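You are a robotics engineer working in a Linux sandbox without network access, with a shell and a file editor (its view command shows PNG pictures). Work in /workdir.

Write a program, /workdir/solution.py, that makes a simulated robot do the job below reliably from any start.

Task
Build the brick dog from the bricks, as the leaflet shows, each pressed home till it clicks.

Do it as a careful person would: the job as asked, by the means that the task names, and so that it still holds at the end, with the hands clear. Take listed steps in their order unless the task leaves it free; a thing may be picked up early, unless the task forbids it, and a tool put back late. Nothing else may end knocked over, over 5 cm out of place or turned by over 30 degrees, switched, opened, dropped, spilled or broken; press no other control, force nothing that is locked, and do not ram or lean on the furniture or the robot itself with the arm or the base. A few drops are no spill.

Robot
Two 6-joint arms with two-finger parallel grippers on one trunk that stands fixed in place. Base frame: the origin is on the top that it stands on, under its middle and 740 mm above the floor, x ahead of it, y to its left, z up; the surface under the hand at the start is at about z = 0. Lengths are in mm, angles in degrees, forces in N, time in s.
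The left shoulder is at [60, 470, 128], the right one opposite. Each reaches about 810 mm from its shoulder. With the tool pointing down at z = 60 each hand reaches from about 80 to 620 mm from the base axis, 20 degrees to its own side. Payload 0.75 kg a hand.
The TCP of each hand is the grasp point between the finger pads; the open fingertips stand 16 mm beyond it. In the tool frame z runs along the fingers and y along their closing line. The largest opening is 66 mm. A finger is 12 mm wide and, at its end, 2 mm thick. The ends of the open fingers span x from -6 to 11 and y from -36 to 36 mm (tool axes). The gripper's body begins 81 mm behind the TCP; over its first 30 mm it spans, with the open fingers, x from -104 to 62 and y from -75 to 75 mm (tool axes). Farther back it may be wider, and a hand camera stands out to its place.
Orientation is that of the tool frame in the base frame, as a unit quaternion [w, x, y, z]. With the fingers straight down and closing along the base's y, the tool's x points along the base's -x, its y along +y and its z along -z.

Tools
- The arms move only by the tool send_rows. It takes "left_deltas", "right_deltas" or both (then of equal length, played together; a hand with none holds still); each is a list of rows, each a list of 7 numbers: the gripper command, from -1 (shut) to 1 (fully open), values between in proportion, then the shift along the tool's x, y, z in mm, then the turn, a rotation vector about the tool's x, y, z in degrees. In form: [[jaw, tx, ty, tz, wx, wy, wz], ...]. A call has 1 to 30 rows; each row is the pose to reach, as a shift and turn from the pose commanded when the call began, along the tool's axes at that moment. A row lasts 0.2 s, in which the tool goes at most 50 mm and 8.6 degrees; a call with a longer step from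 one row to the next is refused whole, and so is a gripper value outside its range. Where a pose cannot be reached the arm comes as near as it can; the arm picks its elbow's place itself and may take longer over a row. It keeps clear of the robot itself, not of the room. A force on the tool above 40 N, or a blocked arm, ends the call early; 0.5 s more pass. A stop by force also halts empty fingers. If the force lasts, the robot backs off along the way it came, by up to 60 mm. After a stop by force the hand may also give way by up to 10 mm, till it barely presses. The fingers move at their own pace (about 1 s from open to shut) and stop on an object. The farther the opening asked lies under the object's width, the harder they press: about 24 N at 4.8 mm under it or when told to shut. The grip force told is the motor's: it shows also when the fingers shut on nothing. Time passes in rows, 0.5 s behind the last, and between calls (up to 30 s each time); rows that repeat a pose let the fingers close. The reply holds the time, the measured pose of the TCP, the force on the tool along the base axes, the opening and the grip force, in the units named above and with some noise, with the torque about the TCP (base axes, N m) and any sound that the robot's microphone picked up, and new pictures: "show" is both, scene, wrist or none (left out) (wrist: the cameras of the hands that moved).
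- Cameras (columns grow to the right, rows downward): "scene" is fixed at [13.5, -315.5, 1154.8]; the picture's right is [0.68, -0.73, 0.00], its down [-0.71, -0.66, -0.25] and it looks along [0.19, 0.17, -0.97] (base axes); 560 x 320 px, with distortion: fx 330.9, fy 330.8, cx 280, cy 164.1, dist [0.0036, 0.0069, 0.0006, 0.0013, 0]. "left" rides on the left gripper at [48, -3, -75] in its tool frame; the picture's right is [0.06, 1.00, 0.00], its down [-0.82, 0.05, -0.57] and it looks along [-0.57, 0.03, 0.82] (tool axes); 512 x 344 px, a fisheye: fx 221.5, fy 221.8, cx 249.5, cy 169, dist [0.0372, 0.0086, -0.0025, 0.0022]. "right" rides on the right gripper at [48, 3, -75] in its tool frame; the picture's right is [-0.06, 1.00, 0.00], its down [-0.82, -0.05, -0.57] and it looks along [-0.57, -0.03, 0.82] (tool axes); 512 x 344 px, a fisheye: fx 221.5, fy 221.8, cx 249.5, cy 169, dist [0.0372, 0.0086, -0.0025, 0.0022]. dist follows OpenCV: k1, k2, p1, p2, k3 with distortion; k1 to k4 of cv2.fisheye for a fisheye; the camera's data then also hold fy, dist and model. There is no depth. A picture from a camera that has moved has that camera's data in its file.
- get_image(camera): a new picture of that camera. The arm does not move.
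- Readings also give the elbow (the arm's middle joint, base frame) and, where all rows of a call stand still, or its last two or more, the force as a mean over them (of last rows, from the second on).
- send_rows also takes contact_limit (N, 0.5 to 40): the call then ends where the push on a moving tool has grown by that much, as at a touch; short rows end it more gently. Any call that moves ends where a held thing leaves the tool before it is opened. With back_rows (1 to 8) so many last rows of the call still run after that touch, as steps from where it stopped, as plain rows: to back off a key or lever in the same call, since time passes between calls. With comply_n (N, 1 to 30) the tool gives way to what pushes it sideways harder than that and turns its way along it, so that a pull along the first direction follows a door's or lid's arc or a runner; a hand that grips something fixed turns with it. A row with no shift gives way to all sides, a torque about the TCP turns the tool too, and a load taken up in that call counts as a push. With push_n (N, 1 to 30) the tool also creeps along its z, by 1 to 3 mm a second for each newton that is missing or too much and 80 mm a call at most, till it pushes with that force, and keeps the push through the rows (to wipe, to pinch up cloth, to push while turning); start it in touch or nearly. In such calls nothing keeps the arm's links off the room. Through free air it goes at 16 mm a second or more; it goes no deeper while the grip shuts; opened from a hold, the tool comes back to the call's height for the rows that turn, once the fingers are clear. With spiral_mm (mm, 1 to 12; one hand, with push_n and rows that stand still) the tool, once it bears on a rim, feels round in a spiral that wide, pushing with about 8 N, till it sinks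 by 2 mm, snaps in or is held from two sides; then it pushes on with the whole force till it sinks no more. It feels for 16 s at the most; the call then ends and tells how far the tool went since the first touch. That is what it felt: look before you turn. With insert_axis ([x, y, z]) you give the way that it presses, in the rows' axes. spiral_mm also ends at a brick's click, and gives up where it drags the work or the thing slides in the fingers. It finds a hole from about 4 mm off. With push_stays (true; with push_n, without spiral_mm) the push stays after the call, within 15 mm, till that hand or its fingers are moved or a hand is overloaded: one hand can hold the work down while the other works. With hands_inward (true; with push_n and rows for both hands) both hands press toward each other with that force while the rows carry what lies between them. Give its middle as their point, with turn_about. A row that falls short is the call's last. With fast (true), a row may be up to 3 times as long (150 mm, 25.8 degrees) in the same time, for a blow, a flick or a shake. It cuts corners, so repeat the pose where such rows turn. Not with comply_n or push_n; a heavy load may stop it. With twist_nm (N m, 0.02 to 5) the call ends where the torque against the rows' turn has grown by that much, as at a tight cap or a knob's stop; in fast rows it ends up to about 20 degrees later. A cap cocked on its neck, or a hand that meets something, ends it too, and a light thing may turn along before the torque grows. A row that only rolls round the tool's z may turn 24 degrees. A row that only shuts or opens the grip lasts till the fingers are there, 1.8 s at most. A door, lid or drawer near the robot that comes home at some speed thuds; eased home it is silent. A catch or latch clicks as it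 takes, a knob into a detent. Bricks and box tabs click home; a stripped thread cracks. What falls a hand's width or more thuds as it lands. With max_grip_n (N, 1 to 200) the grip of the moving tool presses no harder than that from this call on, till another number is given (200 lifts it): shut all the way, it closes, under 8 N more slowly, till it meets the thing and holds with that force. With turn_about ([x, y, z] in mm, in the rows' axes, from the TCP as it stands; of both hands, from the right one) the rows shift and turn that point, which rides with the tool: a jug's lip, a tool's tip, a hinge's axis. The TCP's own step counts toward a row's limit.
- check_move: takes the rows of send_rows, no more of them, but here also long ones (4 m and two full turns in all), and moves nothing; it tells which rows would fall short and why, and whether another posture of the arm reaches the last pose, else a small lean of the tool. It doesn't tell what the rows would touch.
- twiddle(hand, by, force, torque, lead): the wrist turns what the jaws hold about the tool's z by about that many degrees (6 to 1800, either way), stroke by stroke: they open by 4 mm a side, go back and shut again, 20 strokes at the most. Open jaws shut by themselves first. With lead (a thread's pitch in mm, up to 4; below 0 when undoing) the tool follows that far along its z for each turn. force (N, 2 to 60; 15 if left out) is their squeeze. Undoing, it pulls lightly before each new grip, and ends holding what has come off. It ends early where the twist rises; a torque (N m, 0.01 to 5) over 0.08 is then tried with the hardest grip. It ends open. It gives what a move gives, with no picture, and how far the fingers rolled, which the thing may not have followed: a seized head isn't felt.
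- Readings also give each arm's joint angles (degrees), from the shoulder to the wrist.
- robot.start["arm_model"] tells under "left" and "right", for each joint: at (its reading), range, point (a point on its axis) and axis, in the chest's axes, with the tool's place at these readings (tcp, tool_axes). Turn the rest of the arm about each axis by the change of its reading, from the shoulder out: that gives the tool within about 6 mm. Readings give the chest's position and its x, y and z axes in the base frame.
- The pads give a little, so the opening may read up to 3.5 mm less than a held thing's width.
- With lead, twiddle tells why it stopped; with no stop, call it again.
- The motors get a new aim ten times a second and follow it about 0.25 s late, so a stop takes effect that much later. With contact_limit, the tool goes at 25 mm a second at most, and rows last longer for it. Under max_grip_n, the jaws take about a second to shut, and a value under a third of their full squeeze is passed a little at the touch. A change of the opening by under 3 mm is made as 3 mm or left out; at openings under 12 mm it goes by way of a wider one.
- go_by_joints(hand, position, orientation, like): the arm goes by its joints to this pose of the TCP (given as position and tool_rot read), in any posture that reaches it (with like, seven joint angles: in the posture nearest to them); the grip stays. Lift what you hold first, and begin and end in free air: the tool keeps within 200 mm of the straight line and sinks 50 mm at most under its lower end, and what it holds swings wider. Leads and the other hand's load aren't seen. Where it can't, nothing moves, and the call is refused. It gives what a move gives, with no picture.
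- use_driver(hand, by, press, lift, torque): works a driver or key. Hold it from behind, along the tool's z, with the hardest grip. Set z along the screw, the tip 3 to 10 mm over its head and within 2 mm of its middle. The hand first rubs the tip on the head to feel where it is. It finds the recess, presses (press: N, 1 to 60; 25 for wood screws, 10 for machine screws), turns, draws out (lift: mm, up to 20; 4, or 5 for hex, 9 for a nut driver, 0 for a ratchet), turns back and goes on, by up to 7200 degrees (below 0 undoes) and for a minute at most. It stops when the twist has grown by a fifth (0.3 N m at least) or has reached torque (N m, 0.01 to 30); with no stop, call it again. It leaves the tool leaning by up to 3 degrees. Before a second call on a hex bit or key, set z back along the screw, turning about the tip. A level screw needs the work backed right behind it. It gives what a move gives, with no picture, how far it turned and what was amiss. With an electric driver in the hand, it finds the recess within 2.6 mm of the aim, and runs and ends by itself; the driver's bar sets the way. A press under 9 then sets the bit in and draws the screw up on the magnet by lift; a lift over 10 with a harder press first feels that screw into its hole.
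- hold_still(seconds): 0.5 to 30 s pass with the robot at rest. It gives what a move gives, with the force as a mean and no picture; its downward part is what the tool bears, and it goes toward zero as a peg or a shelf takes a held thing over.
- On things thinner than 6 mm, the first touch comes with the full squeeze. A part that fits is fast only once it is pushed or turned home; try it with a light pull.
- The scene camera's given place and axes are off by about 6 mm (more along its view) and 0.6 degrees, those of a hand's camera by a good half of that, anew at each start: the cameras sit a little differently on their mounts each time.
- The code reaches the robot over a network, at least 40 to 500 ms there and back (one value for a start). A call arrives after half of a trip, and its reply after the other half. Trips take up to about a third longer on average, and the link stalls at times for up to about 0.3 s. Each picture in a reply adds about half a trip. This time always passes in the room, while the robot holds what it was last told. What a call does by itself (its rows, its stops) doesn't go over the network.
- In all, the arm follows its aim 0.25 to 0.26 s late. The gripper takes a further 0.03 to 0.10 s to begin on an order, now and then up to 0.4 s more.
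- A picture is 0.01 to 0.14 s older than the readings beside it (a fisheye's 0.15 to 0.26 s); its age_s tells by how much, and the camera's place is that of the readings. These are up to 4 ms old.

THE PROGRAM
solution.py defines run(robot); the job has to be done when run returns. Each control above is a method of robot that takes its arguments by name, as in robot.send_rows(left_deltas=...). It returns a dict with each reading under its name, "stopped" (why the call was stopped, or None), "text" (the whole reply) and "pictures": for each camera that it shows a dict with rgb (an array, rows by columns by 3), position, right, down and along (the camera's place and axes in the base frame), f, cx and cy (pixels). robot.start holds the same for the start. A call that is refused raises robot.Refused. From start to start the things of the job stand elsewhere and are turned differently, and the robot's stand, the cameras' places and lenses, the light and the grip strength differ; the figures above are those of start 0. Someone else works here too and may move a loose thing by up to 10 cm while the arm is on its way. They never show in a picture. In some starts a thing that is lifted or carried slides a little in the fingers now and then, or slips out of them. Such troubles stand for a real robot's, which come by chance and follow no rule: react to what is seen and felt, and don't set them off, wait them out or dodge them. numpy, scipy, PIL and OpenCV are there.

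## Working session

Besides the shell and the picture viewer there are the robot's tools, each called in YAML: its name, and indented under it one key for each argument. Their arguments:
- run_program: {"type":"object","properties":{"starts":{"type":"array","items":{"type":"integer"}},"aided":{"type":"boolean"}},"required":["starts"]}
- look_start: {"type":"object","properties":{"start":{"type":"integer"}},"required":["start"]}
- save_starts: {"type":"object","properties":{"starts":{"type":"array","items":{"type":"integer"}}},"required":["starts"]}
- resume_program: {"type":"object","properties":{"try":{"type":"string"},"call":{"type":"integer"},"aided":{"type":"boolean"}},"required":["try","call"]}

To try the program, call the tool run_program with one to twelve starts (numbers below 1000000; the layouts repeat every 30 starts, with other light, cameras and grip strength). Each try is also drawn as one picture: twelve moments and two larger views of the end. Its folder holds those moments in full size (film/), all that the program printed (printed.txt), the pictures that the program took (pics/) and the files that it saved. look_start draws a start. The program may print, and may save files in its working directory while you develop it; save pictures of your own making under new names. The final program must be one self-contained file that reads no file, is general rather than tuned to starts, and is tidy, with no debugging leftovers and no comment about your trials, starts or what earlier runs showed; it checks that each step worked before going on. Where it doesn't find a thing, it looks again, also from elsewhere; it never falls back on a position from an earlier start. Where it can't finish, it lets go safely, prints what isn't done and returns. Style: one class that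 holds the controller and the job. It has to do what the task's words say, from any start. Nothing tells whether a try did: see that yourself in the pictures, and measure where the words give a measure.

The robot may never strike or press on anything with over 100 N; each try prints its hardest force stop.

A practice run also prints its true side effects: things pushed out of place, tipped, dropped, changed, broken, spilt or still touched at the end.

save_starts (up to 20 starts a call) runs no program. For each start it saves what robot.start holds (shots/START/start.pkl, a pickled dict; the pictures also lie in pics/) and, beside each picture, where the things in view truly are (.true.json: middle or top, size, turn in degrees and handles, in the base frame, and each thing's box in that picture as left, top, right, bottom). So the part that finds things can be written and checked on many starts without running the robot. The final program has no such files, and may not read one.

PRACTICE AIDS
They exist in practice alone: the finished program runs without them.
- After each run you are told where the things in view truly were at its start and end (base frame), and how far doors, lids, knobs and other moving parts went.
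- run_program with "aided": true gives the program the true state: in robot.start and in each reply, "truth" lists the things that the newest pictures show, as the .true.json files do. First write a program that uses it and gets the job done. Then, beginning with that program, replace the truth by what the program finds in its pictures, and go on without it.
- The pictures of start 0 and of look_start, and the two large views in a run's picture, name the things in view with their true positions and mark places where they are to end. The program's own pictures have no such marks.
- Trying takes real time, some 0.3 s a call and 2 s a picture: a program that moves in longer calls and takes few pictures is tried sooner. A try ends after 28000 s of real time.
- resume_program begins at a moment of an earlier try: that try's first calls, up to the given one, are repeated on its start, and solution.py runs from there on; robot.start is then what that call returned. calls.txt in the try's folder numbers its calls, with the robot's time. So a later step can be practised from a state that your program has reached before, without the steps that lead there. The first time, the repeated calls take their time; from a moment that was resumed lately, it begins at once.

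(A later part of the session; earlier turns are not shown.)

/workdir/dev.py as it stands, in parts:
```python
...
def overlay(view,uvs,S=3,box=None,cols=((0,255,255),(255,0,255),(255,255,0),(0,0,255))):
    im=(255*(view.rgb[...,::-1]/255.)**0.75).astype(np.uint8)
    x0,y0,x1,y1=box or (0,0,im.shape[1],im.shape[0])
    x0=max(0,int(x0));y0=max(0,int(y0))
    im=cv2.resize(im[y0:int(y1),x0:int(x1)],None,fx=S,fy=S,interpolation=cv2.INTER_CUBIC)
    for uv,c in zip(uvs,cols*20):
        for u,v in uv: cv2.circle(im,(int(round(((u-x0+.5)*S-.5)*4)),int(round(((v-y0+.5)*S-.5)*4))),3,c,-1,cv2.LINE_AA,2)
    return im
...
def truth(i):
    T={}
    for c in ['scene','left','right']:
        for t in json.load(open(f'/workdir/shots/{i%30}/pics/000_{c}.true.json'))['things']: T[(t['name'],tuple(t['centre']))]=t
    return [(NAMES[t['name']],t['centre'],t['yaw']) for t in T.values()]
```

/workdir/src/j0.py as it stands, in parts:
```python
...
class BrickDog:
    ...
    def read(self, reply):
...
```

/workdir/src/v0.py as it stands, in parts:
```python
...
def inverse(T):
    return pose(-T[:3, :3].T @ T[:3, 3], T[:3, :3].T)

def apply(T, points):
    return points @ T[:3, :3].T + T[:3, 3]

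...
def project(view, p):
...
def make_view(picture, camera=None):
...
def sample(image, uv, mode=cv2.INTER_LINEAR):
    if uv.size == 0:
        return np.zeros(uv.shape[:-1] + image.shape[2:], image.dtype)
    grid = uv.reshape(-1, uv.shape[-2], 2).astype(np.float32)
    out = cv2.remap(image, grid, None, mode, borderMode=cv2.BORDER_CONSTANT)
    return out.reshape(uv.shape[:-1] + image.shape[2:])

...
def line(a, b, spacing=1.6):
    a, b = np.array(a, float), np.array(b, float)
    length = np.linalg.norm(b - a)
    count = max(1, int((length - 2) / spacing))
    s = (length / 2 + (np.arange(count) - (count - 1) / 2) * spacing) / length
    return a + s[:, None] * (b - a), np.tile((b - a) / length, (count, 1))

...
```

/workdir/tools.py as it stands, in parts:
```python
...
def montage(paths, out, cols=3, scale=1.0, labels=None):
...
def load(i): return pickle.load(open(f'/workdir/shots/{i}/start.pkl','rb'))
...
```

run_program:
  starts: [0,28]

```text
start 0: the program ran to its end; ended at 69 s after 26 calls; force stops 0; side effects: none; picture: runs/017_start0/film.png
truly, at the start (base frame, mm): green base plate middle [302.0, -206.0, 5.0], turned 89.0 degrees; white two-by-four brick middle [417.0, -166.0, 12.0], turned 79.0 degrees; white two-by-four brick middle [180.0, -271.0, 12.0], turned 28.0 degrees; red round brick middle [248.0, -575.0, 12.0], turned -33.0 degrees; orange two-by-two brick middle [161.0, -353.0, 12.0], turned -154.0 degrees; orange two-by-two brick middle [300.0, -417.0, 12.0], turned 51.0 degrees; white two-by-eight brick middle [100.0, -116.0, 12.0], turned 19.0 degrees; orange two-by-two brick middle [314.0, -637.0, 12.0], turned -177.0 degrees; black two-by-three brick middle [162.0, 131.0, 12.0], turned 53.0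 degrees; orange two-by-three brick middle [327.0, -61.0, 12.0], turned 41.0 degrees; orange two-by-two sloped brick middle [240.0, 117.0, 12.0], turned 65.0 degrees; blue two-by-three building plate middle [389.0, -401.0, 5.0], turned -170.0 degrees; white one-by-two brick middle [303.0, 122.0, 12.0], turned -92.0 degrees; white two-by-four brick middle [423.0, -288.0, 12.0], turned -121.0 degrees; orange two-by-four brick middle [282.0, 270.0, 12.0], turned 83.0 degrees; black round plate middle [178.0, -500.0, 5.0], turned 95.0 degrees
truly, at the end (base frame, mm): green base plate middle [302.0, -206.0, 5.0], turned 89.0 degrees; white two-by-four brick middle [417.0, -166.0, 12.0], turned 79.0 degrees; white two-by-four brick middle [180.0, -271.0, 12.0], turned 28.0 degrees; red round brick middle [248.0, -575.0, 12.0], turned -33.0 degrees; orange two-by-two brick middle [161.0, -353.0, 12.0], turned -154.0 degrees; orange two-by-two brick middle [300.0, -417.0, 12.0], turned 51.0 degrees; white two-by-eight brick middle [100.0, -116.0, 12.0], turned 19.0 degrees; orange two-by-two brick middle [314.0, -637.0, 12.0], turned -177.0 degrees; black two-by-three brick middle [162.0, 131.0, 12.0], turned 53.0 degrees; orange two-by-three brick middle [327.0, -61.0, 12.0], turned 41.0 degrees; orange two-by-two sloped brick middle [240.0, 117.0, 12.0], turned 65.0 degrees; blue two-by-three building plate middle [389.0, -401.0, 5.0], turned -170.0 degrees; white one-by-two brick middle [303.0, 122.0, 12.0], turned -92.0 degrees; white two-by-four brick middle [423.0, -288.0, 12.0], turned -121.0 degrees; orange two-by-four brick middle [282.0, 270.0, 12.0], turned 83.0 degrees; black round plate middle [178.0, -500.0, 5.0], turned 95.0 degrees
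[11 24]   rejected white 2x4 0.67 398 [ 0.58  2.52 -0.54  7.41 -0.57 -0.04]
[22 56]   rejected white 1x2 0.62 156 [  4.82  -1.04  -1.24  -1.33 -13.15   0.71]
{'stopped': None, 'text': "left hand would fall short: row 2, 3 (row 2: the arm would meet the robot's body; short by 77.0 mm and 0.0 degrees; no clear posture reaches the last pose from here)", 'left hand would fall short': "row 2, 3 (row 2: the arm would meet the robot's body; short by 77.0 mm and 0.0 degrees; no clear posture reaches the last pose from here)", 'pictures': {}}
[ 298.58 -209.38   88.31] 36 19 68.2 7.984711815999999

start 28: the program ran to its end; ended at 71 s after 26 calls; force stops 0; side effects: none; picture: runs/017_start28/film.png
truly, at the start (base frame, mm): green base plate middle [334.0, -134.0, 5.0], turned 90.0 degrees; white two-by-four brick middle [82.0, -621.0, 12.0], turned 169.0 degrees; white two-by-four brick middle [408.0, -537.0, 12.0], turned -88.0 degrees; red round brick middle [367.0, -462.0, 12.0], turned -9.0 degrees; orange two-by-two brick middle [451.0, -262.0, 12.0], turned 108.0 degrees; orange two-by-two brick middle [243.0, -460.0, 12.0], turned 103.0 degrees; white two-by-eight brick middle [224.0, -358.0, 12.0], turned 10.0 degrees; orange two-by-two brick middle [483.0, -327.0, 12.0], turned -166.0 degrees; black two-by-three brick middle [528.0, 47.0, 12.0], turned 150.0 degrees; orange two-by-three brick middle [340.0, -280.0, 12.0], turned -150.0 degrees; orange two-by-two sloped brick middle [494.0, 136.0, 12.0], turned 90.0 degrees; blue two-by-three building plate middle [304.0, -559.0, 5.0], turned 147.0 degrees; white one-by-two brick middle [121.0, 57.0, 12.0], turned 123.0 degrees; white two-by-four brick middle [503.0, -518.0,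 12.0], turned -84.0 degrees; orange two-by-four brick middle [464.0, -191.0, 12.0], turned 34.0 degrees; black round plate middle [277.0, -673.0, 5.0], turned -27.0 degrees
truly, at the end (base frame, mm): green base plate middle [334.0, -134.0, 5.0], turned 90.0 degrees; white two-by-four brick middle [82.0, -621.0, 12.0], turned 169.0 degrees; white two-by-four brick middle [408.0, -537.0, 12.0], turned -88.0 degrees; red round brick middle [367.0, -462.0, 12.0], turned -9.0 degrees; orange two-by-two brick middle [451.0, -262.0, 12.0], turned 108.0 degrees; orange two-by-two brick middle [243.0, -460.0, 12.0], turned 103.0 degrees; white two-by-eight brick middle [224.0, -358.0, 12.0], turned 10.0 degrees; orange two-by-two brick middle [483.0, -327.0, 12.0], turned -166.0 degrees; black two-by-three brick middle [528.0, 47.0, 12.0], turned 150.0 degrees; orange two-by-three brick middle [340.0, -280.0, 12.0], turned -150.0 degrees; orange two-by-two sloped brick middle [494.0, 136.0, 12.0], turned 90.0 degrees; blue two-by-three building plate middle [304.0, -559.0, 5.0], turned 147.0 degrees; white one-by-two brick middle [121.0, 57.0, 12.0], turned 123.0 degrees; white two-by-four brick middle [503.0, -518.0, 12.0], turned -84.0 degrees; orange two-by-four brick middle [464.0, -191.0, 12.0], turned 34.0 degrees; black round plate middle [277.0, -673.0, 5.0], turned -27.0 degrees
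{'stopped': None, 'text': "left hand would fall short: row 2, 3 (row 2: the arm would meet the robot's body; short by 81.0 mm and 0.0 degrees; no clear posture reaches the last pose from here)", 'left hand would fall short': "row 2, 3 (row 2: the arm would meet the robot's body; short by 81.0 mm and 0.0 degrees; no clear posture reaches the last pose from here)", 'pictures': {}}
[ 336.08 -137.13   89.46] 38 17 69.8 8.838841174
```

```bash
cd /workdir && cat > lv.py <<'EOF'
from dev import *
import sys,glob
exec(open('src/v0.py').read())
def getlog(run): return pickle.load(open(glob.glob(f'runs/{run}')[0]+'/log.pkl','rb'))
def pic(l):
    p=dict(l['picture']); p['rgb']=cv2.imdecode(p['rgb'],1); return p
def frames(run,idx=None,out='tmp/a.png',box=None,S=1,cols=3,dots=True):
    L=getlog(run)['log']; ims=[];lab=[]
    for i in (idx if idx is not None else range(len(L))):
        l=L[i]; v=Record(rgb=pic(l)['rgb'])
        ims.append(overlay(v,[f[-1][::1 if S>1 else 3] for f in l['fits']] if dots else [],S,box)); lab.append('%d c%d %s'%(i%len(L),l['call'],l['who'][-1][:6]))
    montage(ims,out,cols,labels=lab)
if __name__=='__main__': frames(sys.argv[1],**eval('dict(%s)'%' '.join(sys.argv[2:])))
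EOF
python lv.py 017_start28 "box=(0,0,512,230),cols=4,dots=False"; python - <<'EOF'
import pickle
D=pickle.load(open('/workdir/runs/017_start28/log.pkl','rb'))
for t in D['loose']: print(t[0],t[1],t[2],{k:float(v) for k,v in t[3].items()})
EOF
```

```text
black slope [541.4, 38.6, 149.2] 0.57 {'black slope': 0.1}
('white', 'black') [462.8, -109.9, 0.0] 0.65 {}
black slope [314.1, 178.3, -85.6] 0.71 {'black slope': 0.45, 'white 1x2': 0.18}
white 2x8 [223.3, -360.6, 9.6] 0.72 {'white 2x8': 0.51}
orange 2x4 [466.1, -195.6, 33.8] 0.63 {'orange 2x4': 0.72, 'orange 2x3': 0.0}
orange 2x3 [341.3, -283.8, 29.4] 0.71 {'orange 2x3': 1.08, 'orange slope': 0.01, 'orange 2x2': 0.0}
orange 2x2 [242.2, -464.2, 12.3] 0.72 {'orange slope': 0.22, 'orange 2x2': 1.0}
orange 2x2 [268.4, 59.9, -10.2] 0.74 {'orange slope': 0.41, 'orange 2x2': 1.18}
red round [366.7, -467.4, -11.2] 0.74 {'red round': 1.25}
orange slope [501.5, 134.5, 88.7] 0.61 {'orange slope': 0.47, 'orange 2x2': 0.01}
orange 2x2 [484.2, -333.1, 13.6] 0.62 {'orange slope': 0.06, 'orange 2x2': 0.61}
orange 2x2 [453.2, -267.4, 17.3] 0.65 {'orange slope': 0.07, 'orange 2x2': 0.87}
('white', 'black') [255.2, 279.9, 0.0] 0.74 {}
white 1x2 [123.9, 56.7, 31.9] 0.66 {'white 1x2': 0.62}
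('white', 'black') [571.2, -407.0, 0.0] 0.0 {}
white 2x4 [502.2, -525.4, -85.1] 0.6 {'white 2x4': 0.44}
white 2x4 [77.9, -624.5, -11.2] 0.6 {'white 2x4': 0.19}
blue plate [303.0, -564.7, -33.4] 0.72 {'blue plate': 0.79}
white 2x4 [407.2, -542.9, -88.2] 0.7 {'white 2x4': 0.78}
black round [274.4, -678.6, -28.0] 0.64 {'black round': 0.17}
('white', 'black') [593.3, -361.2, 0.0] 0.46 {}
('white', 'black') [240.6, -458.3, 0.0] 0.0 {}
('orange',) [594.2, -382.6, 0.0] 0.47 {}
('white', 'black') [185.6, -390.5, 0.0] 0.69 {}
('white', 'black') [564.5, -286.5, 0.0] 0.0 {}
('white', 'black') [427.5, 388.0, 0.0] 0.67 {}
('white', 'black') [421.0, 288.3, 0.0] 0.67 {}
('white', 'black') [349.4, 398.9, 0.0] 0.7 {}
('white', 'black') [348.4, 284.8, 0.0] 0.7 {}
('white', 'black') [273.7, 400.6, 0.0] 0.74 {}
('white', 'black') [520.0, 287.0, 0.0] 0.58 {}
('white', 'black') [572.1, -62.0, 0.0] 0.0 {}
('orange',) [-60.4, 388.4, 0.0] 0.0 {}
('white', 'black') [563.5, 505.8, 0.0] 0.0 {}
('white', 'black') [523.4, 390.3, 0.0] 0.58 {}
('white', 'black') [416.2, 501.3, 0.0] 0.65 {}
('orange',) [303.7, 561.1, 0.0] 0.6 {}
('red',) [453.3, 598.3, 0.0] 0.52 {}
```

View /workdir/tmp/a.png

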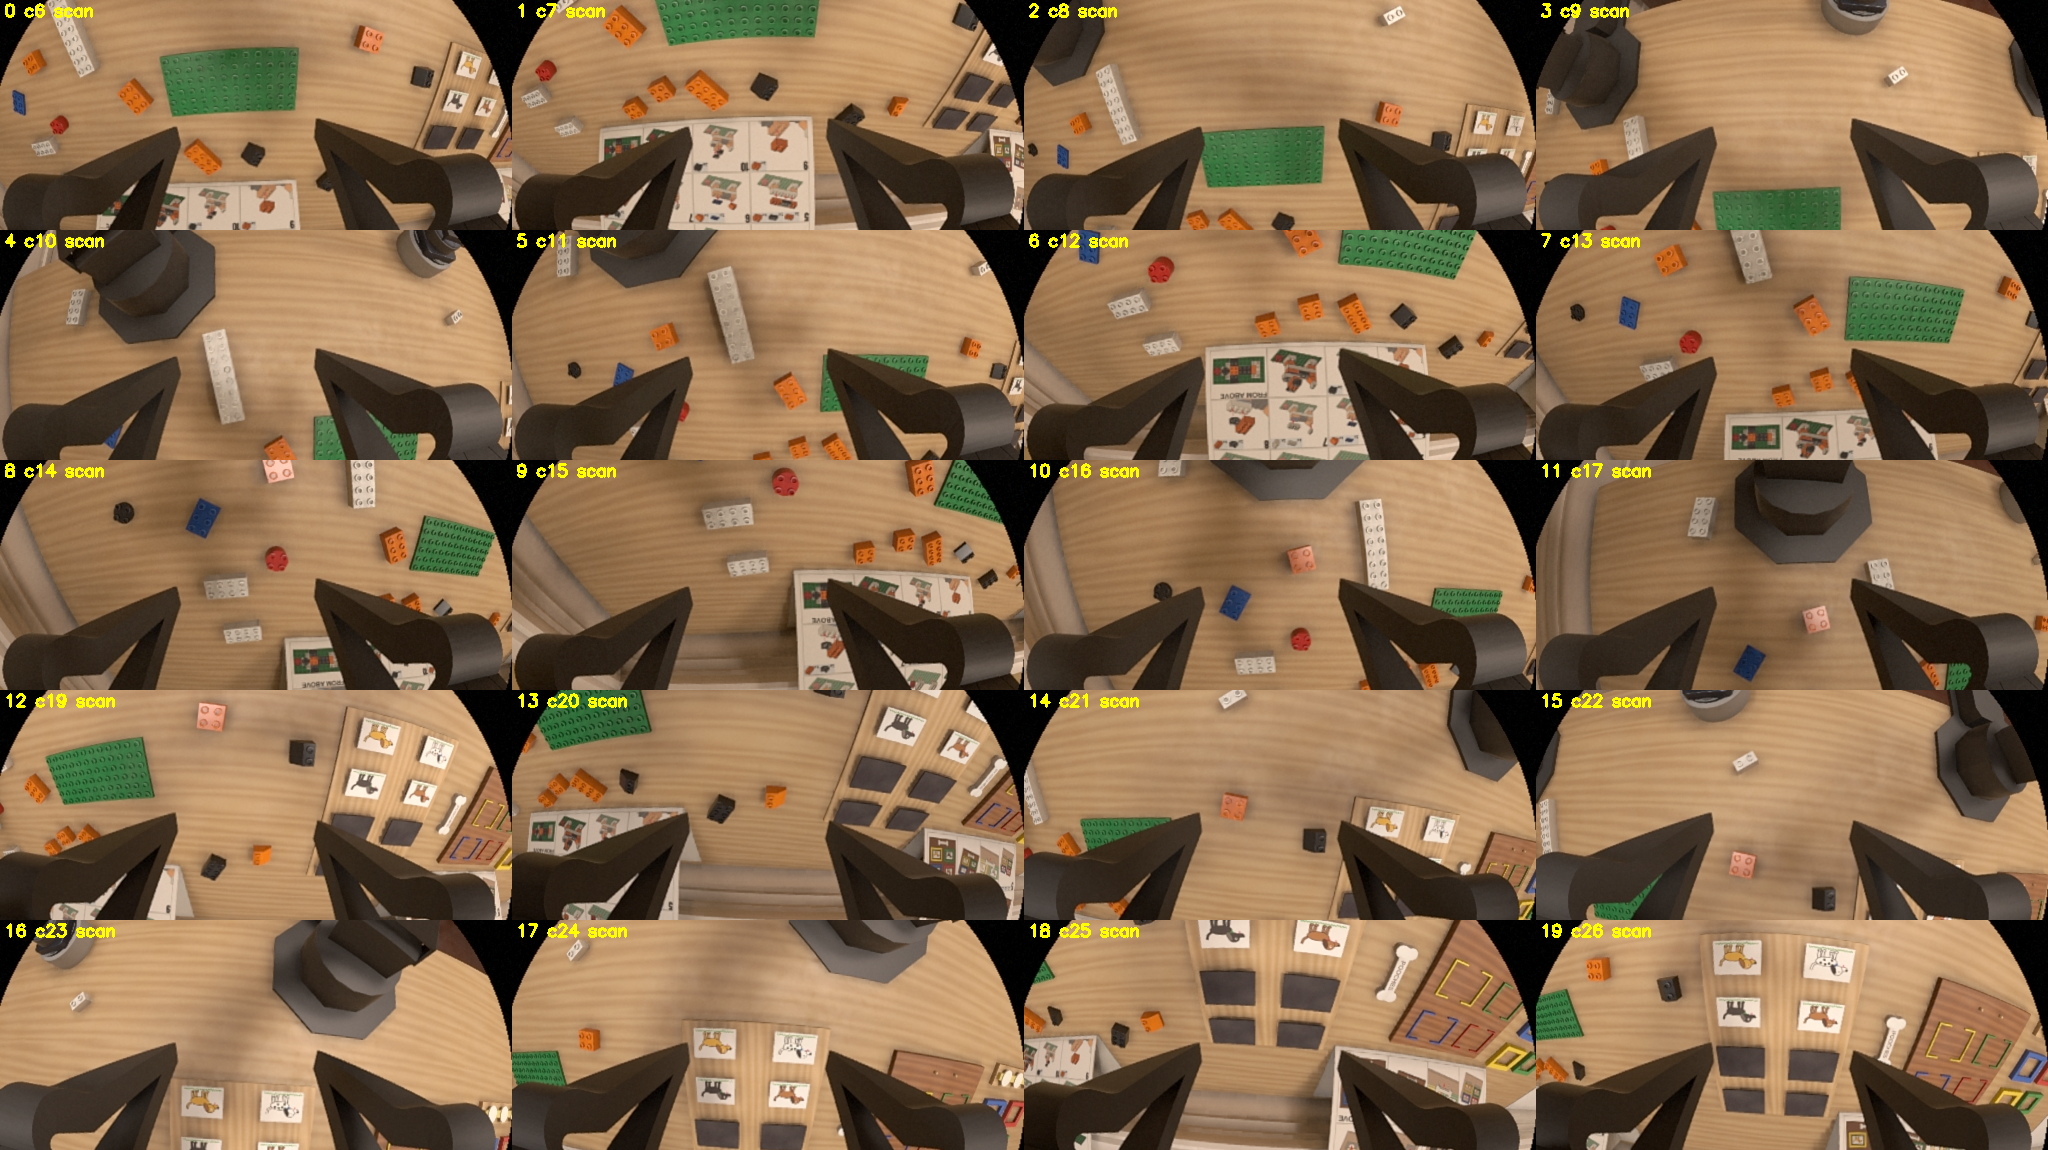

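```bash
cd /workdir && cat > t13.py <<'EOF'
from dev import *
exec(open('src/v0.py').read())
ims=[];lab=[]
for i in range(30):
    s=load(i); v=make_view(s['pictures']['scene'])
    X,Y=np.meshgrid(np.arange(780,-80,-4.),np.arange(720,-880,-4.),indexing='ij')
    uv=project(v,apply(inverse(v.camera),np.stack([X,Y,0*X],-1)))
    im=sample(v.rgb,uv)[...,::-1].copy(); im=(255*(im/255.)**.75).astype(np.uint8)
    T=np.array([t[1] for t in truth(i)])
    for x,y in ((T[:,0].max()+80,None),(None,T[:,1].min()-80)):
        if x: cv2.line(im,(0,int((780-x)/4)),(400,int((780-x)/4)),(255,255,0),1)
        else: cv2.line(im,(int((720-y)/4),0),(int((720-y)/4),300),(255,255,0),1)
    ims.append(im); lab.append('%d %d %d %d'%(i,T[:,0].max(),T[:,1].min(),T[:,1].max()))
montage(ims,'tmp/a.png',5,labels=lab)
EOF
python t13.py
```

```text
(no output)
```

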